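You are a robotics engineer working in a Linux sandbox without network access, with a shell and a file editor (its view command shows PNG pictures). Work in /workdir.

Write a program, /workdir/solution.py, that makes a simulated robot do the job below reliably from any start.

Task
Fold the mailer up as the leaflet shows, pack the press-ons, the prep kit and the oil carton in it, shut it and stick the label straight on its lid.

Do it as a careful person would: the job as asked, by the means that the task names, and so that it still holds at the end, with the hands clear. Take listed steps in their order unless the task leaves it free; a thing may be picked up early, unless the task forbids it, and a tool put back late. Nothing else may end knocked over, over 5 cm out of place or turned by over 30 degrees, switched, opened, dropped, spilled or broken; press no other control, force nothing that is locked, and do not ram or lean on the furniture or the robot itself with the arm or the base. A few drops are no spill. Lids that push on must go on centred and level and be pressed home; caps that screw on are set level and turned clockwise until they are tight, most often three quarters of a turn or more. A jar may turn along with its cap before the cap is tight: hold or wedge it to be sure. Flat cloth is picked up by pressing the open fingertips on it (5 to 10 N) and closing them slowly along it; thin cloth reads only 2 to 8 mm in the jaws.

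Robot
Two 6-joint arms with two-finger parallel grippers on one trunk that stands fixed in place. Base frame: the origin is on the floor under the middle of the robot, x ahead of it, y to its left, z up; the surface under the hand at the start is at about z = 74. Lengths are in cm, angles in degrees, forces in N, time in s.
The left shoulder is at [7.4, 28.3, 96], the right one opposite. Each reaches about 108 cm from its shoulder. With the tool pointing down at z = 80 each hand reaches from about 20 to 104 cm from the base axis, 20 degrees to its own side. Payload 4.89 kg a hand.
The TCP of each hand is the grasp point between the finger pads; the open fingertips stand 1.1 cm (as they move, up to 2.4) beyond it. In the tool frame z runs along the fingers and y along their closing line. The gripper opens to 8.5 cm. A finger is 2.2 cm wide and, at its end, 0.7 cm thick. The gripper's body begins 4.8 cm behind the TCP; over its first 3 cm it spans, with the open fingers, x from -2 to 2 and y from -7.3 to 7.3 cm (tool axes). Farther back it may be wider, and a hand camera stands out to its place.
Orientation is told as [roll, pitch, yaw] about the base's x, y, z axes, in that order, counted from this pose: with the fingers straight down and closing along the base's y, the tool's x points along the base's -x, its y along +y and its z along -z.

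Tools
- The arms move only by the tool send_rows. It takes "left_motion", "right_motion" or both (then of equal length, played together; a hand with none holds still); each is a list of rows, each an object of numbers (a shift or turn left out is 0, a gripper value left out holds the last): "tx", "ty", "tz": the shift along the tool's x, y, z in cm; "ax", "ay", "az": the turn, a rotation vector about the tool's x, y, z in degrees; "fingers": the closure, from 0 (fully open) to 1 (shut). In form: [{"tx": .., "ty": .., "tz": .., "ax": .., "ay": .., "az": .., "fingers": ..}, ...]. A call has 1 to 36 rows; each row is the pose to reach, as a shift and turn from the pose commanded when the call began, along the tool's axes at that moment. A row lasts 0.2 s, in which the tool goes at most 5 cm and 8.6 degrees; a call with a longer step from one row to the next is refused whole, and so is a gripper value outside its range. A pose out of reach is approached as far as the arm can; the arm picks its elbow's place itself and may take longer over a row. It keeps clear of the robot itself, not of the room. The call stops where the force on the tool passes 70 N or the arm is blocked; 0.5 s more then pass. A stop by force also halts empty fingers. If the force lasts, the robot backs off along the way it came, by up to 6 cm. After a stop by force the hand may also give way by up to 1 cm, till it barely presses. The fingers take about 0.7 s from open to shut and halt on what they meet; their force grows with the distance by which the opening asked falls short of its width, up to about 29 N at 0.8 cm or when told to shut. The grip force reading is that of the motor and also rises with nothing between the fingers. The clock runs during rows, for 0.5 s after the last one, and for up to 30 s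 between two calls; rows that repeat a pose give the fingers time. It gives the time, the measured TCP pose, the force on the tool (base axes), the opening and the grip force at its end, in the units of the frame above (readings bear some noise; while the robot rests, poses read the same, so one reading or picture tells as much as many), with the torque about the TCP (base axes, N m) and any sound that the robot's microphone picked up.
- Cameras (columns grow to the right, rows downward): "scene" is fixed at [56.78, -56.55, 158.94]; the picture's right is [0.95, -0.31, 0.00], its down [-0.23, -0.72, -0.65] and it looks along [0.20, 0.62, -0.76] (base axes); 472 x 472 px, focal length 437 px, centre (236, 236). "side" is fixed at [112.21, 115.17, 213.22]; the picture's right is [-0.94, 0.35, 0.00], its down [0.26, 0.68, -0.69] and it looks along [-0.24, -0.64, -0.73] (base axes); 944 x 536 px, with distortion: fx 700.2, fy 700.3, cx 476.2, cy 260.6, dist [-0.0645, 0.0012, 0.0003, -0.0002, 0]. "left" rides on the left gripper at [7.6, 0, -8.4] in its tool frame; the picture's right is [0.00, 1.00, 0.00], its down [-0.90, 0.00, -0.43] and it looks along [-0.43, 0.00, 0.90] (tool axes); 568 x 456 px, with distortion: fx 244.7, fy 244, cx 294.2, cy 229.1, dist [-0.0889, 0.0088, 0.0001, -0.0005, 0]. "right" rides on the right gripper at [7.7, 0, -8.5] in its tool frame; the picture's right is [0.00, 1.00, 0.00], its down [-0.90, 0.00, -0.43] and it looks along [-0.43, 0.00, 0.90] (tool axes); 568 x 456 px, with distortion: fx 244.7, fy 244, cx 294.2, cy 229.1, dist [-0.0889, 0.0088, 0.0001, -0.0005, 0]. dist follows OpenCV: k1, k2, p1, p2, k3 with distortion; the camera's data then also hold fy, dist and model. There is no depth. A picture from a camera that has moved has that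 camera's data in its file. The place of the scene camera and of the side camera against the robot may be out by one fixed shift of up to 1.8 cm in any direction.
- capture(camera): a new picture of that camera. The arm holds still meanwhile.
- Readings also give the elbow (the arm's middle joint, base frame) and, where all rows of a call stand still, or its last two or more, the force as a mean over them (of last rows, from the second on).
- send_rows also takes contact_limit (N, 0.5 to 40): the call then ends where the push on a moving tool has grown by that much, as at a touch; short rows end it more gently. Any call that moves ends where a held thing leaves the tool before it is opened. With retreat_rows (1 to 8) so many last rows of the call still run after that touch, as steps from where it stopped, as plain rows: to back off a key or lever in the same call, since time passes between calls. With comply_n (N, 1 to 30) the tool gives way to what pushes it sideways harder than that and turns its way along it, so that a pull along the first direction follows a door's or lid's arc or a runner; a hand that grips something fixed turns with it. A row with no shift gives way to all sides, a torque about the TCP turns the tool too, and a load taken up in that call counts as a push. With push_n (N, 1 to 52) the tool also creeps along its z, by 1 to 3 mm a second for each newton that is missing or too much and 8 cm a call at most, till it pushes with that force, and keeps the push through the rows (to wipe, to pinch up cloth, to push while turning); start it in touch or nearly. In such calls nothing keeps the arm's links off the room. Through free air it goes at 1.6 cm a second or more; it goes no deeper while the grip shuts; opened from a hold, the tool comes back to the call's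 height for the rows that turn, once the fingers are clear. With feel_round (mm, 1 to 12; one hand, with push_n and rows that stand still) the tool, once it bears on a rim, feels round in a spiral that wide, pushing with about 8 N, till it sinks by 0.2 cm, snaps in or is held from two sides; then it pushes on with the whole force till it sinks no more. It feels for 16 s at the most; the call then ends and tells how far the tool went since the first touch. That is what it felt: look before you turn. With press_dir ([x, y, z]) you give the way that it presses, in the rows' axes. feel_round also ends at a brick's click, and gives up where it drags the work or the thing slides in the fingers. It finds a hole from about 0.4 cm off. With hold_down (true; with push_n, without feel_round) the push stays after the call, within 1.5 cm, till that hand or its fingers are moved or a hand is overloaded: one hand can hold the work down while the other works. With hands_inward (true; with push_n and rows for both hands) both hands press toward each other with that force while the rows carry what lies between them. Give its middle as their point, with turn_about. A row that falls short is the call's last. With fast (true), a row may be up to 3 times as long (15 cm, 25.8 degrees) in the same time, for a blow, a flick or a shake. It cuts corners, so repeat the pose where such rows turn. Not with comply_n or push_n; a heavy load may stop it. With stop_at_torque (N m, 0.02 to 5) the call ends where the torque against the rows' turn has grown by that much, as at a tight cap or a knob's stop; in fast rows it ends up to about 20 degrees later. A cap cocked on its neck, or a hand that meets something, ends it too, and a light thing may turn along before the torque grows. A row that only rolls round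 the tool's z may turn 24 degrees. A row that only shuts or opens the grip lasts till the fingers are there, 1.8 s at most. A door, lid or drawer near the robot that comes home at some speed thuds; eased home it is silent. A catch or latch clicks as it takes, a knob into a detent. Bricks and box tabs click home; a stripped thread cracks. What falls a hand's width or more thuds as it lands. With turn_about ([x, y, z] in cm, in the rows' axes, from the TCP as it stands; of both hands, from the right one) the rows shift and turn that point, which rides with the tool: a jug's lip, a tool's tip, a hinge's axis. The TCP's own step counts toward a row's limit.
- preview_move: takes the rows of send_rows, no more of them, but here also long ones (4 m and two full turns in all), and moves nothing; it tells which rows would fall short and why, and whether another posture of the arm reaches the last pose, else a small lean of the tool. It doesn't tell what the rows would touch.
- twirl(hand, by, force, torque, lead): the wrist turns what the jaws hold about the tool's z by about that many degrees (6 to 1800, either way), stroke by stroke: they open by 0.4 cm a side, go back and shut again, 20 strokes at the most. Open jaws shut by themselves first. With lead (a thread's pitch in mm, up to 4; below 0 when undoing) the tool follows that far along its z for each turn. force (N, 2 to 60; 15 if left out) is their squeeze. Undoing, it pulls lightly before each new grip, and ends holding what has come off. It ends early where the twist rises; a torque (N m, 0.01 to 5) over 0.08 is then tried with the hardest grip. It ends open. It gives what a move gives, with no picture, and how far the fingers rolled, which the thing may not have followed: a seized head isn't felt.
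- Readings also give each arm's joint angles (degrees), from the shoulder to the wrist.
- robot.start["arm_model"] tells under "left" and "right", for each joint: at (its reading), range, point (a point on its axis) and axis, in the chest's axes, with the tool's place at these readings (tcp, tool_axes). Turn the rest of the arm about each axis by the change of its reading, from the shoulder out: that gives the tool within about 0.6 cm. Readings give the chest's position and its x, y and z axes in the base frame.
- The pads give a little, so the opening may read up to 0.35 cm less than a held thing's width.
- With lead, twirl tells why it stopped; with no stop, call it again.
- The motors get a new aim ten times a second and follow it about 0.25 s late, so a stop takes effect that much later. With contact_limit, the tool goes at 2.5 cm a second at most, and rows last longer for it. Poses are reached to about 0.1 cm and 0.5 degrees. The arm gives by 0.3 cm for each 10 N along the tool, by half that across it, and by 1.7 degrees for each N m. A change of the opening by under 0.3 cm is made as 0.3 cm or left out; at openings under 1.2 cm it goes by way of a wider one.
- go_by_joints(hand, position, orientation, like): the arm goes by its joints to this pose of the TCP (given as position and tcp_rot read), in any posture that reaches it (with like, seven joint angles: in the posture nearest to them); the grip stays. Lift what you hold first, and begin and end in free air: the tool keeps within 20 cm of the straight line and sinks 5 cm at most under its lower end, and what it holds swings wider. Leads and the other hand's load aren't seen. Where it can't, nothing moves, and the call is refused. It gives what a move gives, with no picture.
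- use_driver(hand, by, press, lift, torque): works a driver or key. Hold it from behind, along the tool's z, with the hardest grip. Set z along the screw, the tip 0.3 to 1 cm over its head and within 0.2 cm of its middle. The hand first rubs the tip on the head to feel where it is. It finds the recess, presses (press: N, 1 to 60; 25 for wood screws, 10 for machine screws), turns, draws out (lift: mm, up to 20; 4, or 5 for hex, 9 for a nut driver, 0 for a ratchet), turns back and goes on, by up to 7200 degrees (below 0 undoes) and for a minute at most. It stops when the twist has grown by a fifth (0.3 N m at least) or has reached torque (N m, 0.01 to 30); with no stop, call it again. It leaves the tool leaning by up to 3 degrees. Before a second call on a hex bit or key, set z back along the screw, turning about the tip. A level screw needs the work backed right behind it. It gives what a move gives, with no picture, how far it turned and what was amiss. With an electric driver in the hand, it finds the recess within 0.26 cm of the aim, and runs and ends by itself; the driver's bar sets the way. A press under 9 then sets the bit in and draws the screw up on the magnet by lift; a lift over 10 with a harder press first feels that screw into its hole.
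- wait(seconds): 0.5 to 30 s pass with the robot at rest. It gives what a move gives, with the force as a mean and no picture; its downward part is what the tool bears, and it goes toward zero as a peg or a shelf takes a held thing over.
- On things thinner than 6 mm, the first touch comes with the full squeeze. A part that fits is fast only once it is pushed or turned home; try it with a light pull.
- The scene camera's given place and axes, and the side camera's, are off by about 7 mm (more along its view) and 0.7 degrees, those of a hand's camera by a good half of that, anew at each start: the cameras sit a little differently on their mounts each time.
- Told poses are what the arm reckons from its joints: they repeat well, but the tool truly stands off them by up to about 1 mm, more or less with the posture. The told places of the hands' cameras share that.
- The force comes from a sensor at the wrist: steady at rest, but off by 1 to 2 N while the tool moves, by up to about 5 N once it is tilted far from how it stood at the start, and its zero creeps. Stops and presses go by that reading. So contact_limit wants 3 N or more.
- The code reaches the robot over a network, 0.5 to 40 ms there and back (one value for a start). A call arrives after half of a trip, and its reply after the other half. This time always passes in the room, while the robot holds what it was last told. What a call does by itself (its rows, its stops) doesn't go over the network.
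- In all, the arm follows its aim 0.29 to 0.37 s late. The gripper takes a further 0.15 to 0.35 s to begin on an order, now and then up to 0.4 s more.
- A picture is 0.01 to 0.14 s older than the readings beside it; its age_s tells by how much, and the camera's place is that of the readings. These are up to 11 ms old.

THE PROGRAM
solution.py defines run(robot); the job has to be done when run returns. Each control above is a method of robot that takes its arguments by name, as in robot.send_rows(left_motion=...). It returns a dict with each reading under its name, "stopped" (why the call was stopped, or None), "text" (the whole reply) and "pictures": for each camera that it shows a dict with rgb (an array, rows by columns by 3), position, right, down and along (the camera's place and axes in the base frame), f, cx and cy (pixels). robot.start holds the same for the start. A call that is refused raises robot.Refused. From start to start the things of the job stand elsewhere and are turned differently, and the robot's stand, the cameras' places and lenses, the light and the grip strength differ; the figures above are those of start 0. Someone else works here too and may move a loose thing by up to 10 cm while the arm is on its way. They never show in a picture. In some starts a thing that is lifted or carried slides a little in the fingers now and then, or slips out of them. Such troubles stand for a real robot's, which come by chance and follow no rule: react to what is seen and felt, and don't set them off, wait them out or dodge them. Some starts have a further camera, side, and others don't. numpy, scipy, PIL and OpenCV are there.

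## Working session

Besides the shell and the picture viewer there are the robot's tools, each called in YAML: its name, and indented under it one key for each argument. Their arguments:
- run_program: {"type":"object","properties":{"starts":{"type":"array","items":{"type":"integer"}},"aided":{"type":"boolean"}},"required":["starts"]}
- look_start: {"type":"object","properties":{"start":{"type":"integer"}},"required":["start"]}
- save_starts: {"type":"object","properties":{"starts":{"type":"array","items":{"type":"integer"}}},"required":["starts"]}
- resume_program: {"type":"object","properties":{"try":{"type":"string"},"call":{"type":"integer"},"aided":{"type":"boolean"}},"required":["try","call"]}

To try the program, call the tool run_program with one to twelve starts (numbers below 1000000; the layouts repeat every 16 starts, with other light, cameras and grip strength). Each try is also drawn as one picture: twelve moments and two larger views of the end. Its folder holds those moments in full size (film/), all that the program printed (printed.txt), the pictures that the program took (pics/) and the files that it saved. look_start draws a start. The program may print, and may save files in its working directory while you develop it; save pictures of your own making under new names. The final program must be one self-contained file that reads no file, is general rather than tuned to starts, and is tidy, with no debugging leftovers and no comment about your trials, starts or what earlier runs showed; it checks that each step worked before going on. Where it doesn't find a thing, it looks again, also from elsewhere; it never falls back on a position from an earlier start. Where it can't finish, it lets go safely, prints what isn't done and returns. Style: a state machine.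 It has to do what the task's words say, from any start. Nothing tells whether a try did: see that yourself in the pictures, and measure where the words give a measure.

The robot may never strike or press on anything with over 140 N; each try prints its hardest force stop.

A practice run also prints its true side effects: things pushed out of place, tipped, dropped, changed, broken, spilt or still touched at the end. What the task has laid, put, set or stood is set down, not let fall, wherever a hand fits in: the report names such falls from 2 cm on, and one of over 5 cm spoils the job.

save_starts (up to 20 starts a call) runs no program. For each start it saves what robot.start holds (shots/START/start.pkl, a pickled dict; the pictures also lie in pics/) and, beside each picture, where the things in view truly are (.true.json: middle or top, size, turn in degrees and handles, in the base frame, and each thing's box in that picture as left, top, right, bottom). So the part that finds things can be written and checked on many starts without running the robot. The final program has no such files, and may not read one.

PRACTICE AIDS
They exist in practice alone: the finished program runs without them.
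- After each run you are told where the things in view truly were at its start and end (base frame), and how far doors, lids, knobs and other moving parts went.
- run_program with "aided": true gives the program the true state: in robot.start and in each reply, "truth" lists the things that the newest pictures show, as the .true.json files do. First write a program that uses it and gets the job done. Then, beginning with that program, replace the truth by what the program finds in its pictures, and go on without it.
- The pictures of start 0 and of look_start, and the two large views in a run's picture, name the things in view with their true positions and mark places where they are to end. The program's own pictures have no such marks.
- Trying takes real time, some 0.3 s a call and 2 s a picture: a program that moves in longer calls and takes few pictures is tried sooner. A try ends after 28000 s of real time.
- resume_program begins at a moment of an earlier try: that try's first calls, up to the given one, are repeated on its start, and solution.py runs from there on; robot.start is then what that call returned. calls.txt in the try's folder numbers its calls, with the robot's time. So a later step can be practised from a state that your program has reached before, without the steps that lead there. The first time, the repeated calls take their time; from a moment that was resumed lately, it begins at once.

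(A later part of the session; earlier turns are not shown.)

run_program:
  starts: [320,321,322,323,324,325,326,327]

```text
start 320: the program ran to its end; ended at 879 s after 381 calls; force stops 0; side effects: none; picture: runs/075_start320/film.png
truly, at the start (base frame, cm): mailer middle [74.9, 5.5, 74.1], turned -108.0 degrees; press-ons middle [65.2, 43.6, 74.8], turned 152.0 degrees; mailer inside top [75.2, 5.3, 74.3], turned -108.0 degrees; prep kit middle [92.0, 29.4, 74.8], turned 131.0 degrees; oil carton middle [70.0, 31.4, 74.9], turned 37.0 degrees; label middle [89.5, -34.0, 81.5], turned -123.0 degrees; mailer right inner wall middle [68.8, -13.3, 74.1], turned to 0.0 degrees (shut 90.0, open 0.0); mailer right wall top middle [69.9, -10.0, 74.1], turned to 0.0 degrees (shut 90.0, open 0.0); mailer right outer wall middle [71.0, -6.5, 74.1], turned to -0.0 degrees (shut 90.0, open 0.0); mailer left inner wall middle [80.9, 24.2, 74.1], turned to 0.0 degrees (shut 90.0, open 0.0); mailer left front ear middle [69.8, 19.3, 74.1], turned to -0.0 degrees (shut 90.0, open 0.0); mailer right front ear middle [62.7, -2.8, 74.1], turned to -0.0 degrees (shut 90.0, open 0.0); mailer left wall top middle [79.8, 20.9, 74.1], turned to 0.0 degrees (shut 90.0, open 0.0); mailer right back ear middle [79.9, -8.4, 74.1], turned to 0.0 degrees (shut 90.0, open 0.0); mailer left outer wall middle [78.7, 17.4, 74.1], turned to -0.0 degrees (shut 90.0, open 0.0); mailer right lid wing middle [88.9, -10.2, 74.1], turned to 0.0 degrees (shut 90.0, open 0.0)
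truly, at the end (base frame, cm): mailer middle [66.6, -0.1, 74.1], turned -91.0 degrees; press-ons middle [67.3, 2.8, 75.1], turned 179.0 degrees; mailer inside top [67.0, -0.1, 74.3], turned -91.0 degrees; prep kit middle [66.8, -3.8, 75.1], turned -1.0 degrees; oil carton middle [64.4, -0.9, 76.9], turned -91.0 degrees; label middle [66.7, -2.5, 80.6], turned -91.0 degrees; mailer right wall top middle [66.4, -9.2, 80.6], turned to 93.9 degrees (shut 90.0, open 0.0); mailer left wall top middle [66.7, 8.9, 80.7], turned to 89.9 degrees (shut 90.0, open 0.0); mailer right lid wing middle [66.5, -8.3, 78.0], turned to 91.8 degrees (shut 90.0, open 0.0); mailer left lid wing middle [66.8, 8.0, 78.0], turned to 92.2 degrees (shut 90.0, open 0.0); mailer right back ear middle [69.6, -9.2, 77.2], turned to 89.5 degrees (shut 90.0, open 0.0); mailer right outer wall middle [66.4, -9.5, 77.4], turned to 89.6 degrees (shut 90.0, open 0.0); mailer left outer wall middle [66.7, 9.2, 77.4], turned to 89.6 degrees (shut 90.0, open 0.0); mailer left back ear middle [69.9, 8.8, 77.2], turned to 89.5 degrees (shut 90.0, open 0.0); mailer right inner wall middle [66.4, -8.8, 77.4], turned to 85.5 degrees (shut 90.0, open 0.0); mailer left inner wall middle [66.7, 8.5, 77.5], turned to 89.4 degrees (shut 90.0, open 0.0)
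truly, parts that move: mailer right inner wall turns from 90 (shut) to 0 (open) degrees: 0 at the start, 0 to 109.6 on the way, 85.5 at the end; mailer right wall top turns from 90 (shut) to 0 (open) degrees: 0 at the start, -0.9 to 99 on the way, 93.9 at the end; mailer right outer wall turns from 90 (shut) to 0 (open) degrees: -0 at the start, -0 to 90.4 on the way, 89.6 at the end; mailer left inner wall turns from 90 (shut) to 0 (open) degrees: 0 at the start, -0.1 to 121.9 on the way, 89.4 at the end; mailer left front ear turns from 90 (shut) to 0 (open) degrees: -0 at the start, -0 to 156.7 on the way, 89.5 at the end; mailer right front ear turns from 90 (shut) to 0 (open) degrees: -0 at the start, -0 to 155.1 on the way, 89.5 at the end; mailer left wall top turns from 90 (shut) to 0 (open) degrees: 0 at the start, 0 to 90.6 on the way, 89.9 at the end; mailer right back ear turns from 90 (shut) to 0 (open) degrees: 0 at the start, -43 to 151.6 on the way, 89.5 at the end
The mailer is folded, packed, shut and labelled.

start 321: the program ran to its end; ended at 940 s after 415 calls; force stops 0; side effects: none; picture: runs/075_start321/film.png
truly, at the start (base frame, cm): mailer middle [59.0, 3.8, 74.1], turned -58.0 degrees; press-ons middle [60.1, 37.1, 74.8], turned -135.0 degrees; mailer inside top [59.3, 4.0, 74.3], turned -58.0 degrees; prep kit middle [90.2, 28.8, 74.8], turned -142.0 degrees; oil carton middle [76.6, 32.3, 74.9], turned -179.0 degrees; label middle [73.8, -37.4, 81.5], turned -97.0 degrees; mailer right front ear middle [57.5, -10.8, 74.1], turned to -0.0 degrees (shut 90.0, open 0.0); mailer left inner wall middle [48.5, 20.5, 74.1], turned to 0.0 degrees (shut 90.0, open 0.0); mailer left wall top middle [50.3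, 17.5, 74.1], turned to -0.0 degrees (shut 90.0, open 0.0); mailer right outer wall middle [65.7, -6.8, 74.1], turned to -0.0 degrees (shut 90.0, open 0.0); mailer right wall top middle [67.6, -9.9, 74.1], turned to 0.0 degrees (shut 90.0, open 0.0); mailer front wall middle [51.2, -1.0, 74.1], turned to 0.0 degrees (shut 90.0, open 0.0); mailer left back ear middle [60.4, 18.5, 74.1], turned to 0.0 degrees (shut 90.0, open 0.0); mailer right inner wall middle [69.5, -12.9, 74.1], turned to 0.0 degrees (shut 90.0, open 0.0); mailer left outer wall middle [52.3, 14.5, 74.1], turned to -0.0 degrees (shut 90.0, open 0.0); mailer left lid wing middle [68.7, 22.5, 74.1], turned to 0.0 degrees (shut 90.0, open 0.0)
truly, at the end (base frame, cm): mailer middle [64.3, 2.6, 74.1], turned -92.0 degrees; press-ons middle [65.2, 5.6, 75.1], turned 178.0 degrees; mailer inside top [64.7, 2.6, 74.3], turned -92.0 degrees; prep kit middle [64.2, -1.7, 75.1], turned 177.0 degrees; oil carton middle [62.2, 2.2, 76.9], turned 88.0 degrees; label middle [64.2, 0.4, 80.6], turned -93.0 degrees; mailer left wall top middle [64.7, 11.6, 80.6], turned to 90.6 degrees (shut 90.0, open 0.0); mailer right wall top middle [64.0, -6.4, 80.6], turned to 93.3 degrees (shut 90.0, open 0.0); mailer left lid wing middle [64.8, 10.8, 78.0], turned to 90.4 degrees (shut 90.0, open 0.0); mailer right lid wing middle [64.1, -5.5, 78.0], turned to 91.5 degrees (shut 90.0, open 0.0); mailer right back ear middle [67.2, -6.6, 77.2], turned to 89.5 degrees (shut 90.0, open 0.0); mailer left outer wall middle [64.7, 11.9, 77.4], turned to 89.6 degrees (shut 90.0, open 0.0); mailer right outer wall middle [64.0, -6.8, 77.4], turned to 89.6 degrees (shut 90.0, open 0.0); mailer left back ear middle [67.9, 11.5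, 77.2], turned to 89.5 degrees (shut 90.0, open 0.0); mailer left inner wall middle [64.7, 11.2, 77.4], turned to 88.7 degrees (shut 90.0, open 0.0); mailer right inner wall middle [64.0, -6.0, 77.4], turned to 86.0 degrees (shut 90.0, open 0.0)
truly, parts that move: mailer right front ear turns from 90 (shut) to 0 (open) degrees: -0 at the start, -0 to 155.8 on the way, 89.5 at the end; mailer left inner wall turns from 90 (shut) to 0 (open) degrees: 0 at the start, 0 to 120.1 on the way, 88.7 at the end; mailer left wall top turns from 90 (shut) to 0 (open) degrees: -0 at the start, -0.1 to 91.6 on the way, 90.6 at the end; mailer right outer wall turns from 90 (shut) to 0 (open) degrees: -0 at the start, -0 to 90.4 on the way, 89.6 at the end; mailer right wall top turns from 90 (shut) to 0 (open) degrees: 0 at the start, -0.9 to 99.3 on the way, 93.3 at the end; mailer front wall turns from 90 (shut) to 0 (open) degrees: 0 at the start, 0 to 126.8 on the way, 89.5 at the end; mailer left back ear turns from 90 (shut) to 0 (open) degrees: 0 at the start, -41.5 to 148.1 on the way, 89.5 at the end; mailer right inner wall turns from 90 (shut) to 0 (open) degrees: 0 at the start, 0 to 108.1 on the way, 86 at the end
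pack: stopped in row 9 (left hand): the held thing left the tool; the commanded pose is now the measured one
The mailer is folded, packed, shut and labelled.

start 322: the program ran to its end; ended at 381 s after 168 calls; force stops 0; side effects: none; picture: runs/075_start322/film.png
truly, at the start (base frame, cm): mailer middle [72.5, -9.6, 74.1], turned -91.0 degrees; press-ons middle [65.5, 23.9, 74.8], turned -68.0 degrees; mailer inside top [72.9, -9.6, 74.3], turned -91.0 degrees; prep kit middle [78.8, 26.5, 74.8], turned 63.0 degrees; oil carton middle [76.7, 38.6, 74.9], turned 151.0 degrees; label middle [83.6, -36.1, 81.5], turned -106.0 degrees; mailer right front ear middle [63.3, -21.1, 74.1], turned to -0.0 degrees (shut 90.0, open 0.0); mailer right outer wall middle [72.3, -22.2, 74.1], turned to -0.0 degrees (shut 90.0, open 0.0); mailer right wall top middle [72.2, -25.8, 74.1], turned to 0.0 degrees (shut 90.0, open 0.0); mailer front wall middle [63.4, -9.5, 74.1], turned to 0.0 degrees (shut 90.0, open 0.0); mailer right inner wall middle [72.1, -29.3, 74.1], turned to 0.0 degrees (shut 90.0, open 0.0); mailer left inner wall middle [72.9, 10.1, 74.1], turned to 0.0 degrees (shut 90.0, open 0.0); mailer right back ear middle [81.3, -21.4, 74.1], turned to 0.0 degrees (shut 90.0, open 0.0); mailer left wall top middle [72.8, 6.5, 74.1], turned to 0.0 degrees (shut 90.0, open 0.0); mailer left front ear middle [63.7, 2.2, 74.1], turned to -0.0 degrees (shut 90.0, open 0.0); mailer back wall middle [81.7, -9.8, 74.1], turned to -0.0 degrees (shut 90.0, open 0.0)
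truly, at the end (base frame, cm): mailer middle [66.4, -1.6, 74.2], turned -97.0 degrees; press-ons middle [62.9, 48.1, 74.8], turned -68.0 degrees; mailer inside top [66.8, -1.7, 74.3], turned -97.0 degrees; prep kit middle [91.0, 37.9, 74.8], turned 63.0 degrees; oil carton middle [76.7, 38.6, 74.9], turned 151.0 degrees; label middle [83.6, -36.1, 81.5], turned -106.0 degrees; mailer right inner wall middle [64.2, -21.2, 74.2], turned to 0.3 degrees (shut 90.0, open 0.0); mailer right wall top middle [64.6, -17.7, 74.2], turned to -0.3 degrees (shut 90.0, open 0.0); mailer right outer wall middle [65.0, -14.1, 74.2], turned to 0.0 degrees (shut 90.0, open 0.0); mailer right front ear middle [58.3, -12.4, 77.1], turned to 0.0 degrees (shut 90.0, open 0.0); mailer left lid wing middle [78.3, 7.7, 85.5], turned to 0.0 degrees (shut 90.0, open 0.0); mailer right back ear middle [72.2, -14.0, 77.0], turned to -0.5 degrees (shut 90.0, open 0.0); mailer left inner wall middle [68.7, 18.0, 74.2], turned to -0.0 degrees (shut 90.0, open 0.0); mailer left back ear middle [74.9, 9.1, 77.0], turned to 0.0 degrees (shut 90.0, open 0.0); mailer left wall top middle [68.3, 14.5, 74.2], turned to -0.0 degrees (shut 90.0, open 0.0); mailer right lid wing middle [75.8, -13.4, 85.5], turned to 0.9 degrees (shut 90.0, open 0.0)
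truly, parts that move: mailer right front ear turns from 90 (shut) to 0 (open) degrees: -0 at the start, -0 to -0 on the way, 0 at the end; mailer right outer wall turns from 90 (shut) to 0 (open) degrees: -0 at the start, -0 to 2.1 on the way, 0 at the end; mailer right wall top turns from 90 (shut) to 0 (open) degrees: 0 at the start, -0.9 to 1.2 on the way, -0.3 at the end; mailer front wall turns from 90 (shut) to 0 (open) degrees: 0 at the start, 0 to 126.4 on the way, 72.4 at the end; mailer right inner wall turns from 90 (shut) to 0 (open) degrees: 0 at the start, 0 to 1 on the way, 0.3 at the end; mailer left inner wall turns from 90 (shut) to 0 (open) degrees: 0 at the start, 0 to 0 on the way, -0 at the end; mailer right back ear turns from 90 (shut) to 0 (open) degrees: 0 at the start, -0.6 to 0.1 on the way, -0.5 at the end; mailer left wall top turns from 90 (shut) to 0 (open) degrees: 0 at the start, 0 to 0 on the way, -0 at the end
back wall: left hand out of reach, approached as far as the arm can: row 29 (row 29: joint 3 at its end (1 is at the shoulder); short by 1.2 cm and 0.0 degrees)
back wall: left hand out of reach, approached as far as the arm can: row 29 (row 29: joint 3 at its end (1 is at the shoulder); short by 1.2 cm and 0.0 degrees)
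back wall: left hand out of reach, approached as far as the arm can: row 29 (row 29: joint 3 at its end (1 is at the shoulder); short by 1.2 cm and 0.0 degrees)
back wall: left hand out of reach, approached as far as the arm can: row 29 (row 29: joint 3 at its end (1 is at the shoulder); short by 1.2 cm and 0.0 degrees)
back wall: left hand out of reach, approached as far as the arm can: row 29 (row 29: joint 3 at its end (1 is at the shoulder); short by 1.2 cm and 0.0 degrees)
Not done: back wall, ears, left side, right side, pack, wings, shut, take label, stick label, check

start 323: the program ran to its end; ended at 973 s after 422 calls; force stops 0; side effects: none; picture: runs/075_start323/film.png
truly, at the start (base frame, cm): mailer middle [63.9, -4.1, 74.1], turned -45.0 degrees; press-ons middle [54.0, 26.9, 74.8], turned 161.0 degrees; mailer inside top [64.2, -3.8, 74.3], turned -45.0 degrees; prep kit middle [54.0, 40.8, 74.8], turned -138.0 degrees; oil carton middle [73.9, 28.8, 74.9], turned 142.0 degrees; label middle [69.6, -36.3, 81.5], turned -59.0 degrees; label feeder middle [72.0, -34.9, 77.7], turned -59.0 degrees; mailer right front ear middle [65.8, -18.7, 74.1], turned to -0.0 degrees (shut 90.0, open 0.0); mailer right inner wall middle [77.9, -18.0, 74.1], turned to 0.0 degrees (shut 90.0, open 0.0); mailer right wall top middle [75.4, -15.5, 74.1], turned to 0.0 degrees (shut 90.0, open 0.0); mailer right outer wall middle [72.9, -13.0, 74.1], turned to -0.0 degrees (shut 90.0, open 0.0); mailer front wall middle [57.5, -10.6, 74.1], turned to 0.0 degrees (shut 90.0, open 0.0); mailer right back ear middle [78.5, -5.9, 74.1], turned to 0.0 degrees (shut 90.0, open 0.0); packing leaflet middle [100.7, -12.3, 87.3], turned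 -84.0 degrees; mailer back wall middle [70.4, 2.4, 74.1], turned to -0.0 degrees (shut 90.0, open 0.0); mailer left lid wing middle [69.2, 16.3, 74.1], turned to 0.0 degrees (shut 90.0, open 0.0)
truly, at the end (base frame, cm): mailer middle [61.6, 3.9, 74.1], turned -90.0 degrees; press-ons middle [62.2, 6.8, 75.1], turned -180.0 degrees; mailer inside top [62.0, 3.9, 74.3], turned -90.0 degrees; prep kit middle [61.8, 0.3, 75.1], turned -180.0 degrees; oil carton middle [59.5, 3.2, 76.9], turned 91.0 degrees; label middle [61.5, 1.6, 80.6], turned -90.0 degrees; mailer right wall top middle [61.6, -5.1, 80.6], turned to 93.7 degrees (shut 90.0, open 0.0); mailer left wall top middle [61.6, 12.9, 80.6], turned to 91.2 degrees (shut 90.0, open 0.0); mailer right lid wing middle [61.7, -4.3, 78.0], turned to 91.0 degrees (shut 90.0, open 0.0); mailer left lid wing middle [61.7, 12.0, 78.0], turned to 91.8 degrees (shut 90.0, open 0.0); mailer right outer wall middle [61.6, -5.5, 77.4], turned to 89.6 degrees (shut 90.0, open 0.0); mailer left outer wall middle [61.6, 13.2, 77.4], turned to 89.6 degrees (shut 90.0, open 0.0); mailer left back ear middle [64.8, 12.9, 77.2], turned to 89.5 degrees (shut 90.0, open 0.0); mailer right inner wall middle [61.6, -4.8, 77.4], turned to 85.7 degrees (shut 90.0, open 0.0); mailer left inner wall middle [61.6, 12.5, 77.4], turned to 88.1 degrees (shut 90.0, open 0.0); mailer left front ear middle [58.3, 12.9, 77.3], turned to 89.5 degrees (shut 90.0, open 0.0)
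truly, parts that move: mailer right front ear turns from 90 (shut) to 0 (open) degrees: -0 at the start, -0 to 157.4 on the way, 89.5 at the end; mailer right inner wall turns from 90 (shut) to 0 (open) degrees: 0 at the start, 0 to 109.7 on the way, 85.7 at the end; mailer right wall top turns from 90 (shut) to 0 (open) degrees: 0 at the start, -1 to 99.2 on the way, 93.7 at the end; mailer right outer wall turns from 90 (shut) to 0 (open) degrees: -0 at the start, -0 to 90.4 on the way, 89.6 at the end; mailer front wall turns from 90 (shut) to 0 (open) degrees: 0 at the start, 0 to 126.3 on the way, 89.4 at the end; mailer right back ear turns from 90 (shut) to 0 (open) degrees: 0 at the start, -47.3 to 156 on the way, 89.5 at the end; mailer back wall turns from 90 (shut) to 0 (open) degrees: -0 at the start, -0 to 153.1 on the way, 90.8 at the end; mailer left lid wing turns from 90 (shut) to 0 (open) degrees: 0 at the start, 0 to 157 on the way, 91.8 at the end
The mailer is folded, packed, shut and labelled.

start 324: the program ran to its end; ended at 922 s after 389 calls; force stops 0; side effects: none; picture: runs/075_start324/film.png
truly, at the start (base frame, cm): mailer middle [63.6, -7.6, 74.1], turned -73.0 degrees; press-ons middle [51.8, 24.5, 74.8], turned 112.0 degrees; mailer inside top [64.0, -7.4, 74.3], turned -73.0 degrees; prep kit middle [61.0, 23.5, 74.8], turned 88.0 degrees; oil carton middle [79.6, 24.9, 74.9], turned 83.0 degrees; label middle [77.0, -32.1, 81.5], turned -123.0 degrees; mailer right front ear middle [58.4, -21.3, 74.1], turned to -0.0 degrees (shut 90.0, open 0.0); mailer right outer wall middle [67.3, -19.6, 74.1], turned to -0.0 degrees (shut 90.0, open 0.0); mailer front wall middle [54.9, -10.2, 74.1],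 turned to 0.0 degrees (shut 90.0, open 0.0); mailer right wall top middle [68.4, -23.0, 74.1], turned to 0.0 degrees (shut 90.0, open 0.0); mailer right inner wall middle [69.4, -26.4, 74.1], turned to 0.0 degrees (shut 90.0, open 0.0); mailer right back ear middle [75.7, -16.0, 74.1], turned to 0.0 degrees (shut 90.0, open 0.0); mailer back wall middle [72.4, -4.9, 74.1], turned to -0.0 degrees (shut 90.0, open 0.0); mailer left front ear middle [51.6, 0.9, 74.1], turned to -0.0 degrees (shut 90.0, open 0.0); label feeder middle [79.3, -33.6, 77.7], turned -123.0 degrees; mailer left outer wall middle [59.9, 4.5, 74.1], turned to -0.0 degrees (shut 90.0, open 0.0)
truly, at the end (base frame, cm): mailer middle [64.9, 4.7, 74.1], turned -92.0 degrees; press-ons middle [65.7, 7.5, 75.1], turned 178.0 degrees; mailer inside top [65.3, 4.7, 74.3], turned -92.0 degrees; prep kit middle [65.1, 1.0, 75.1], turned -2.0 degrees; oil carton middle [62.8, 4.2, 76.9], turned -92.0 degrees; label middle [64.9, 2.3, 80.6], turned -93.0 degrees; mailer left wall top middle [65.3, 13.7, 80.6], turned to 92.5 degrees (shut 90.0, open 0.0); mailer right wall top middle [64.6, -4.3, 80.6], turned to 94.2 degrees (shut 90.0, open 0.0); mailer left lid wing middle [65.4, 12.8, 78.0], turned to 91.1 degrees (shut 90.0, open 0.0); mailer right lid wing middle [64.7, -3.4, 78.0], turned to 91.3 degrees (shut 90.0, open 0.0); mailer left outer wall middle [65.3, 14.0, 77.4], turned to 89.6 degrees (shut 90.0, open 0.0); mailer right back ear middle [67.8, -4.4, 77.2], turned to 89.5 degrees (shut 90.0, open 0.0); mailer left back ear middle [68.5, 13.6, 77.2], turned to 89.5 degrees (shut 90.0, open 0.0); mailer right outer wall middle [64.6, -4.6, 77.4], turned to 89.6 degrees (shut 90.0,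 open 0.0); mailer left inner wall middle [65.3, 13.3, 77.4], turned to 86.9 degrees (shut 90.0, open 0.0); mailer right inner wall middle [64.6, -3.9, 77.4], turned to 85.1 degrees (shut 90.0, open 0.0)
truly, parts that move: mailer right front ear turns from 90 (shut) to 0 (open) degrees: -0 at the start, -0 to 155.7 on the way, 89.5 at the end; mailer right outer wall turns from 90 (shut) to 0 (open) degrees: -0 at the start, -0 to 90.3 on the way, 89.6 at the end; mailer front wall turns from 90 (shut) to 0 (open) degrees: 0 at the start, 0 to 125.4 on the way, 89.4 at the end; mailer right wall top turns from 90 (shut) to 0 (open) degrees: 0 at the start, -0.9 to 99.3 on the way, 94.2 at the end; mailer right inner wall turns from 90 (shut) to 0 (open) degrees: 0 at the start, 0 to 108.9 on the way, 85.1 at the end; mailer right back ear turns from 90 (shut) to 0 (open) degrees: 0 at the start, -45.8 to 152.3 on the way, 89.5 at the end; mailer back wall turns from 90 (shut) to 0 (open) degrees: -0 at the start, -0.1 to 153.2 on the way, 90.8 at the end; mailer left front ear turns from 90 (shut) to 0 (open) degrees: -0 at the start, -0 to 154.1 on the way, 89.5 at the end
The mailer is folded, packed, shut and labelled.

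start 325: the program ran to its end; ended at 1009 s after 427 calls; force stops 0; side effects: none; picture: runs/075_start325/film.png
truly, at the start (base frame, cm): mailer middle [56.7, -1.9, 74.1], turned -135.0 degrees; press-ons middle [51.6, 25.5, 74.8], turned -179.0 degrees; mailer inside top [57.0, -2.2, 74.3], turned -135.0 degrees; prep kit middle [66.1, 37.9, 74.8], turned 49.0 degrees; oil carton middle [73.4, 25.7, 74.9], turned -13.0 degrees; label middle [70.6, -37.7, 81.5], turned -54.0 degrees; mailer right lid wing middle [62.0, -22.3, 74.1], turned to 0.0 degrees (shut 90.0, open 0.0); mailer lid middle [69.5, -14.8, 74.1], turned to -0.0 degrees (shut 90.0, open 0.0); mailer back wall middle [63.2, -8.4, 74.1], turned to -0.0 degrees (shut 90.0, open 0.0); mailer right back ear middle [54.8, -16.5, 74.1], turned to 0.0 degrees (shut 90.0, open 0.0); mailer tuck flap middle [75.6, -20.9, 74.1], turned to -0.0 degrees (shut 90.0, open 0.0); mailer right outer wall middle [47.8, -10.8, 74.1], turned to -0.0 degrees (shut 90.0, open 0.0); mailer left lid wing middle [77.1, -7.3, 74.1], turned to 0.0 degrees (shut 90.0, open 0.0); mailer right wall top middle [45.3, -13.3, 74.1], turned to 0.0 degrees (shut 90.0, open 0.0); mailer left back ear middle [71.3, -0.1, 74.1], turned to 0.0 degrees (shut 90.0, open 0.0); label feeder middle [72.8, -36.1, 77.7], turned -54.0 degrees
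truly, at the end (base frame, cm): mailer middle [60.8, 2.1, 74.1], turned -89.0 degrees; press-ons middle [61.4, 5.0, 75.1], turned -178.0 degrees; mailer inside top [61.2, 2.1, 74.3], turned -89.0 degrees; prep kit middle [61.2, -1.5, 75.1], turned 2.0 degrees; oil carton middle [58.7, 1.3, 76.9], turned -88.0 degrees; label middle [61.0, -0.2, 80.6], turned -89.0 degrees; mailer right wall top middle [61.0, -6.9, 80.6], turned to 93.5 degrees (shut 90.0, open 0.0); mailer left wall top middle [60.6, 11.1, 80.7], turned to 89.2 degrees (shut 90.0, open 0.0); mailer right lid wing middle [61.1, -6.0, 78.0], turned to 91.9 degrees (shut 90.0, open 0.0); mailer right outer wall middle [61.0, -7.3, 77.4], turned to 89.6 degrees (shut 90.0, open 0.0); mailer right back ear middle [64.3, -6.8, 77.2], turned to 89.5 degrees (shut 90.0, open 0.0); mailer left lid wing middle [60.7, 10.2, 78.0], turned to 91.2 degrees (shut 90.0, open 0.0); mailer left back ear middle [63.8, 11.2, 77.2], turned to 89.5 degrees (shut 90.0, open 0.0); mailer right inner wall middle [61.0, -6.5, 77.4], turned to 85.9 degrees (shut 90.0, open 0.0); mailer left outer wall middle [60.6, 11.4, 77.4], turned to 89.6 degrees (shut 90.0, open 0.0); mailer left inner wall middle [60.6, 10.7, 77.5], turned to 90.1 degrees (shut 90.0, open 0.0)
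truly, parts that move: mailer right lid wing turns from 90 (shut) to 0 (open) degrees: 0 at the start, 0 to 157.3 on the way, 91.9 at the end; mailer lid turns from 90 (shut) to 0 (open) degrees: -0 at the start, -1.1 to 91.5 on the way, 91.5 at the end; mailer back wall turns from 90 (shut) to 0 (open) degrees: -0 at the start, -0 to 152.9 on the way, 90.8 at the end; mailer right back ear turns from 90 (shut) to 0 (open) degrees: 0 at the start, -46.8 to 155.5 on the way, 89.5 at the end; mailer tuck flap turns from 90 (shut) to 0 (open) degrees: -0 at the start, -0.6 to 108.7 on the way, 88.1 at the end; mailer right outer wall turns from 90 (shut) to 0 (open) degrees: -0 at the start, -0 to 90.4 on the way, 89.6 at the end; mailer left lid wing turns from 90 (shut) to 0 (open) degrees: 0 at the start, 0 to 156.1 on the way, 91.2 at the end; mailer right wall top turns from 90 (shut) to 0 (open) degrees: 0 at the start, -0.9 to 99.2 on the way, 93.5 at the end
The mailer is folded, packed, shut and labelled.

start 326: the program ran to its end; ended at 906 s after 389 calls; force stops 0; side effects: none; picture: runs/075_start326/film.png
truly, at the start (base frame, cm): mailer middle [60.0, -4.8, 74.1], turned -90.0 degrees; press-ons middle [89.5, 20.9, 74.8], turned -73.0 degrees; mailer inside top [60.4, -4.8, 74.3], turned -90.0 degrees; prep kit middle [70.0, 26.8, 74.8], turned -135.0 degrees; oil carton middle [57.3, 30.6, 74.9], turned 19.0 degrees; label middle [70.9, -39.2, 81.5], turned -85.0 degrees; mailer left inner wall middle [60.0, 14.9, 74.1], turned to 0.0 degrees (shut 90.0, open 0.0); mailer right inner wall middle [60.0, -24.5, 74.1], turned to 0.0 degrees (shut 90.0, open 0.0); mailer right wall top middle [60.0, -21.0, 74.1], turned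 to 0.0 degrees (shut 90.0, open 0.0); mailer left wall top middle [60.0, 11.4, 74.1], turned to 0.0 degrees (shut 90.0, open 0.0); mailer right outer wall middle [60.0, -17.4, 74.1], turned to -0.0 degrees (shut 90.0, open 0.0); label feeder middle [73.7, -39.0, 77.7], turned -85.0 degrees; mailer left outer wall middle [60.0, 7.8, 74.1], turned to -0.0 degrees (shut 90.0, open 0.0); mailer right back ear middle [69.1, -16.4, 74.1], turned to 0.0 degrees (shut 90.0, open 0.0); mailer right front ear middle [51.0, -16.4, 74.1], turned to -0.0 degrees (shut 90.0, open 0.0); mailer left back ear middle [69.0, 6.8, 74.1], turned to 0.0 degrees (shut 90.0, open 0.0)
truly, at the end (base frame, cm): mailer middle [64.8, 2.8, 74.1], turned -92.0 degrees; press-ons middle [65.4, 5.8, 75.1], turned -2.0 degrees; mailer inside top [65.2, 2.8, 74.3], turned -92.0 degrees; prep kit middle [65.0, -0.8, 75.1], turned 179.0 degrees; oil carton middle [62.7, 2.3, 76.9], turned -91.0 degrees; label middle [64.7, 0.6, 80.6], turned -92.0 degrees; mailer right wall top middle [64.5, -6.2, 80.6], turned to 93.7 degrees (shut 90.0, open 0.0); mailer left wall top middle [65.1, 11.8, 80.6], turned to 91.1 degrees (shut 90.0, open 0.0); mailer right lid wing middle [64.7, -5.3, 78.0], turned to 92.0 degrees (shut 90.0, open 0.0); mailer right back ear middle [67.7, -6.3, 77.2], turned to 89.5 degrees (shut 90.0, open 0.0); mailer left lid wing middle [65.2, 10.9, 78.0], turned to 91.5 degrees (shut 90.0, open 0.0); mailer right outer wall middle [64.5, -6.6, 77.4], turned to 89.6 degrees (shut 90.0, open 0.0); mailer left outer wall middle [65.1, 12.1, 77.4], turned to 89.6 degrees (shut 90.0, open 0.0); mailer left back ear middle [68.3, 11.7, 77.2], turned to 89.5 degrees (shut 90.0, open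 0.0); mailer right inner wall middle [64.5, -5.9, 77.4], turned to 85.7 degrees (shut 90.0, open 0.0); mailer left inner wall middle [65.1, 11.4, 77.4], turned to 88.3 degrees (shut 90.0, open 0.0)
truly, parts that move: mailer left inner wall turns from 90 (shut) to 0 (open) degrees: 0 at the start, -0.2 to 120.5 on the way, 88.3 at the end; mailer right inner wall turns from 90 (shut) to 0 (open) degrees: 0 at the start, 0 to 109.7 on the way, 85.7 at the end; mailer right wall top turns from 90 (shut) to 0 (open) degrees: 0 at the start, -0.9 to 99 on the way, 93.7 at the end; mailer left wall top turns from 90 (shut) to 0 (open) degrees: 0 at the start, -0.1 to 92.8 on the way, 91.1 at the end; mailer right outer wall turns from 90 (shut) to 0 (open) degrees: -0 at the start, -0 to 90.3 on the way, 89.6 at the end; mailer left outer wall turns from 90 (shut) to 0 (open) degrees: -0 at the start, -0.1 to 90.5 on the way, 89.6 at the end; mailer right back ear turns from 90 (shut) to 0 (open) degrees: 0 at the start, -45.3 to 156.5 on the way, 89.5 at the end; mailer right front ear turns from 90 (shut) to 0 (open) degrees: -0 at the start, -0 to 155.4 on the way, 89.5 at the end
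The mailer is folded, packed, shut and labelled.

start 327: the program ran to its end; ended at 890 s after 389 calls; force stops 0; side effects: none; picture: runs/075_start327/film.png
truly, at the start (base frame, cm): mailer middle [73.3, -11.9, 74.1], turned -98.0 degrees; press-ons middle [81.4, 20.2, 74.8], turned -20.0 degrees; mailer inside top [73.7, -11.9, 74.3], turned -98.0 degrees; prep kit middle [84.7, 10.8, 74.8], turned -28.0 degrees; oil carton middle [96.9, 13.2, 74.9], turned -145.0 degrees; label middle [95.4, -34.5, 81.5], turned -62.0 degrees; mailer left inner wall middle [76.1, 7.6, 74.1], turned to 0.0 degrees (shut 90.0, open 0.0); mailer right front ear middle [62.7, -22.1, 74.1], turned to -0.0 degrees (shut 90.0, open 0.0); mailer left wall top middle [75.6, 4.2, 74.1], turned to 0.0 degrees (shut 90.0, open 0.0); mailer right inner wall middle [70.5, -31.4, 74.1], turned to 0.0 degrees (shut 90.0, open 0.0); mailer right wall top middle [71.0, -27.9, 74.1], turned to 0.0 degrees (shut 90.0, open 0.0); mailer right outer wall middle [71.5, -24.3, 74.1], turned to -0.0 degrees (shut 90.0, open 0.0); mailer left front ear middle [66.0, 0.9, 74.1], turned to -0.0 degrees (shut 90.0, open 0.0); mailer left outer wall middle [75.1, 0.6, 74.1], turned to -0.0 degrees (shut 90.0, open 0.0); mailer front wall middle [64.3, -10.6, 74.1], turned to 0.0 degrees (shut 90.0, open 0.0); mailer left back ear middle [83.9, -1.6, 74.1], turned to 0.0 degrees (shut 90.0, open 0.0)
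truly, at the end (base frame, cm): mailer middle [65.5, 0.3, 74.1], turned -89.0 degrees; press-ons middle [66.2, 3.1, 75.1], turned 1.0 degrees; mailer inside top [65.9, 0.3, 74.3], turned -89.0 degrees; prep kit middle [65.8, -3.4, 75.1], turned 1.0 degrees; oil carton middle [63.4, -0.6, 77.0], turned -90.0 degrees; label middle [65.6, -2.1, 80.6], turned -89.0 degrees; mailer right wall top middle [65.7, -8.7, 80.6], turned to 94.3 degrees (shut 90.0, open 0.0); mailer left wall top middle [65.4, 9.3, 80.7], turned to 88.9 degrees (shut 90.0, open 0.0); mailer right lid wing middle [65.8, -7.9, 78.0], turned to 91.3 degrees (shut 90.0, open 0.0); mailer left lid wing middle [65.5, 8.5, 78.0], turned to 90.7 degrees (shut 90.0, open 0.0); mailer right outer wall middle [65.7, -9.1, 77.4], turned to 89.6 degrees (shut 90.0, open 0.0); mailer left back ear middle [68.6, 9.3, 77.2], turned to 89.5 degrees (shut 90.0, open 0.0); mailer left outer wall middle [65.4, 9.6, 77.4], turned to 89.6 degrees (shut 90.0, open 0.0); mailer right back ear middle [68.9, -8.7, 77.2], turned to 89.5 degrees (shut 90.0, open 0.0); mailer left inner wall middle [65.4, 8.9, 77.5], turned to 90.5 degrees (shut 90.0, open 0.0); mailer right inner wall middle [65.7, -8.4, 77.4], turned to 85.0 degrees (shut 90.0, open 0.0)
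truly, parts that move: mailer left inner wall turns from 90 (shut) to 0 (open) degrees: 0 at the start, 0 to 120.4 on the way, 90.5 at the end; mailer right front ear turns from 90 (shut) to 0 (open) degrees: -0 at the start, -0 to 154.7 on the way, 89.5 at the end; mailer left wall top turns from 90 (shut) to 0 (open) degrees: 0 at the start, 0 to 90.4 on the way, 88.9 at the end; mailer right inner wall turns from 90 (shut) to 0 (open) degrees: 0 at the start, 0 to 108.5 on the way, 85 at the end; mailer right wall top turns from 90 (shut) to 0 (open) degrees: 0 at the start, -1 to 98.7 on the way, 94.3 at the end; mailer right outer wall turns from 90 (shut) to 0 (open) degrees: -0 at the start, -0 to 90 on the way, 89.6 at the end; mailer left front ear turns from 90 (shut) to 0 (open) degrees: -0 at the start, -0 to 155.6 on the way, 89.5 at the end; mailer left outer wall turns from 90 (shut) to 0 (open) degrees: -0 at the start, -0.1 to 90.4 on the way, 89.6 at the end
make room: stopped in row 20 (left hand): the held thing left the tool; the commanded pose is now the measured one
The mailer is folded, packed, shut and labelled.
```

```bash
cd /workdir; cat dev/kin.py; cat dev/dry.py; cat dev/ld.py; sed -n '/^def reach_margin/,/^def gap/p' src/a_geom.py; sed -n '/^def drawn_in/,/^$/p' src/a_geom.py
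```

```text
UPPER, FORE, SIDE, WRIST, REACH_TOOL = 42.5, 39.2, 13.4, 10.0, 24.2
def ik(h, p, R):
    """joint angles (6) and link points for the elbow-up posture, or None"""
    sg = 1 if h == 'left' else -1
    base = A(6, 42 * sg, 96); z = R[:, 2]
    W = p - REACH_TOOL * z - base
    rho = np.hypot(W[0], W[1])
    if rho < SIDE + 1: return None
    hd = np.arctan2(W[1], W[0]) + sg * np.arcsin(SIDE / rho)
    u = A(np.cos(hd), np.sin(hd), 0); n = sg * A(u[1], -u[0], 0)
    a = sg * np.cross(n, z); s = np.linalg.norm(a)
    if s < 1e-3: return None
    a /= s
    V = W - WRIST * a; x, y = V @ u, V[2]; d = np.hypot(x, y)
    c = (d * d - UPPER ** 2 - FORE ** 2) / (2 * UPPER * FORE)
    if abs(c) > 1: return None
    q3 = np.arccos(c); q2 = np.arctan2(x, y) - np.arctan2(FORE * np.sin(q3), UPPER + FORE * c)
    q4 = q2 + q3 + np.arctan2(a[2], a @ u)
    q5 = np.arccos(z @ n)
    q6 = -sg * np.arctan2(a @ R[:, 1], -a @ R[:, 0])
    E = base + UPPER * (np.sin(q2) * u + A(0, 0, np.cos(q2)))
    return np.degrees([-sg * hd, q2, q3, q4, q5, q6]), (E, base + V - SIDE * n, base + V, base + W)
import sys,inspect
from collections import defaultdict
def load(files):
    g={}
    exec(''.join(open(f).read() for f in files),g); g['say']=lambda *a,**k:None; return g
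def dryhands(g):
    np=g['np']
    class Dry(g['Hands']):
        def __init__(s):
            s.aim={h:g['Pose']([55,30*k,105],g['DOWN'],8.5) for h,k in g['SIDE'].items()}; s.load={h:None for h in s.aim}; s.obstacles={}; s.clicks=0
            s.log=defaultdict(lambda:[99,99,99]); s.tag=''; s.state=defaultdict(float); s.widths={}
        def pose(s,h): return s.aim[h]
        def width(s,h): return s.aim[h].width
        def settle(s,h): pass
        def travel(s,h,goal,height=12): s.move(h,goal)
        def move_both(s,ways,**o):
            fn=next(f.function for f in inspect.stack(0)[1:] if f.function not in('move','glide','travel','grip','touch','push','hold_down','withdraw','lift','pin','unpin','leave_wall'))
            for h,w in ways.items():
                for p in ([w] if isinstance(w,g['Pose']) else w):
                    s.aim[h]=p; e=s.log[s.tag+fn+' '+h[0]]; e[0]=min(e[0],g['reach_margin'](h,p))
                    e[1]=min(e[1],g['gap'](g['spheres'](h,p),g['spheres'](g['OTHER'][h],s.aim[g['OTHER'][h]])))
            return 'contact_limit' in o
    return Dry
import sys,pickle,time,glob; sys.path.insert(0,'/workdir/dev'); from dry import *
g=load([f'/workdir/src/{n}.py' for n in 'a_geom a_model a_sight b_hands c_fold d_pack e_shut f_job'.split()]); g['LAST']={}; globals().update(g)
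np.set_printoptions(precision=2,suppress=True,linewidth=160)
def D(f):
    d=pickle.load(open(f,'rb')); d['views']=[View(h,p,d['mounts']) for h,p in d['raw']]; d['B']=Frame(*d['box']) if d['box'] is not None else None; return d
def draw(view,rgb,faces,col=(0,255,0)):
    im=rgb.copy()
    for f in faces: cv2.polylines(im,[np.round(view.project(f)*16).astype(np.int32)],True,col,1,cv2.LINE_AA,4)
    return im
def undist(p):
    f,(rows,columns)=p['f'],p['rgb'].shape[:2]
    lens=vec([f,0,p['cx']],[0,p.get('fy',f),p['cy']],[0,0,1]); ideal=vec([f,0,columns*.6],[0,f,rows*.6],[0,0,1])
    u,v=cv2.initUndistortRectifyMap(lens,np.array(p.get('dist',np.zeros(5))),None,ideal,(int(1.2*columns),int(.96*rows)),cv2.CV_32FC1)
    return cv2.remap(p['rgb'],u,v,cv2.INTER_CUBIC)
def save(ims,cols,path='/workdir/v/m.png'):
    h=max(i.shape[0] for i in ims); w=max(i.shape[1] for i in ims)
    ims=[np.pad(i if i.ndim==3 else np.dstack([i]*3),((0,h-i.shape[0]),(0,w-i.shape[1]),(0,0))) for i in ims]
    ims+= [ims[0]*0]*(-len(ims)%cols)
    cv2.imwrite(path,np.vstack([np.hstack(ims[k:k+cols]) for k in range(0,len(ims),cols)])[...,::-1])
import json
def pic(f):
    p=json.load(open(f[:-4]+'.json')); p['rgb']=cv2.imread(f)[...,::-1].copy(); return ('left' if 'left' in f.split('/')[-1] else 'right'),p
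def pics(run,a,b): return [pic(f) for f in sorted(glob.glob(f'/workdir/runs/{run}/pics/*.png')) if a<=int(f.split('/')[-1][:3])<=b and ('left' in f.split('/')[-1] or 'right' in f.split('/')[-1])]
def reach_margin(hand, pose):
    """Degrees left to the nearest joint limit, the table or the robot's beam; negative out of reach."""
    arm = solve_arm(hand, pose)
    if arm is None:
        return -90.0
    q, wrist = arm[0], arm[1][2:]
    over_table = min(z - TABLE - 6.5 for _, _, z in wrist)
    off_beam = min(max(x - 25, z - 90) for x, _, z in wrist)
    return min(4 * over_table, 4 * off_beam, q[2] - 12, 157 - q[2], q[3] + 60, 265 - q[3], q[4] - 15, 165 - q[4],
               172 - abs(q[5]))


def drawn_in(hand, pose):
    """The pose, or one nearer the shoulder where the arm is too short for it."""
    inward = unit((SHOULDER[hand] - pose.tip) * vec(1, 1, 0))
    for near in (pose.moved(distance * inward) for distance in np.arange(0, 15, 0.25)):
        if (arm := solve_arm(hand, near)) and arm[0][2] > 13:
            return near
    return pose


def spheres(hand, pose):
    """Rows of x, y, z, radius that cover a hand and its arm."""
    finger = pose.width / 2
    tool = vec([0, finger + 0.3, 0.6, 1.2], [0, -finger - 0.3, 0.6, 1.2], [0, finger + 1.2, -2.4, 1.8],
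               [0, -finger - 1.2, -2.4, 1.8], [0, 4.6, -6.5, 2.3], [0, -4.6, -6.5, 2.3], [0, 0, -7, 3.0],
               [0, 0, -11, 4.2], [-4.2, 0, -9.7, 2.4], [8.4, 0, -9.4, 2.3], [5.3, 0, -11, 1.5], [0, 0, -17, 4.4])
    tool[:, :3] = pose.tcp + tool[:, :3] @ pose.R.T
    arm = solve_arm(hand, pose)
    if arm is None:
        return tool
    _, elbow, first, second, third = arm[1]
    links = [elbow + u * (first - elbow) for u in np.linspace(0, 1, 7)] + [second, third]
    return np.vstack([tool, np.c_[links, np.full(len(links), 6.0)]])


def gap(a, b):
def drawn_in(hand, pose):
    """The pose, or one nearer the shoulder where the arm is too short for it."""
    inward = unit((SHOULDER[hand] - pose.tip) * vec(1, 1, 0))
    for near in (pose.moved(distance * inward) for distance in np.arange(0, 15, 0.25)):
        if (arm := solve_arm(hand, near)) and arm[0][2] > 13:
            return near
    return pose
```

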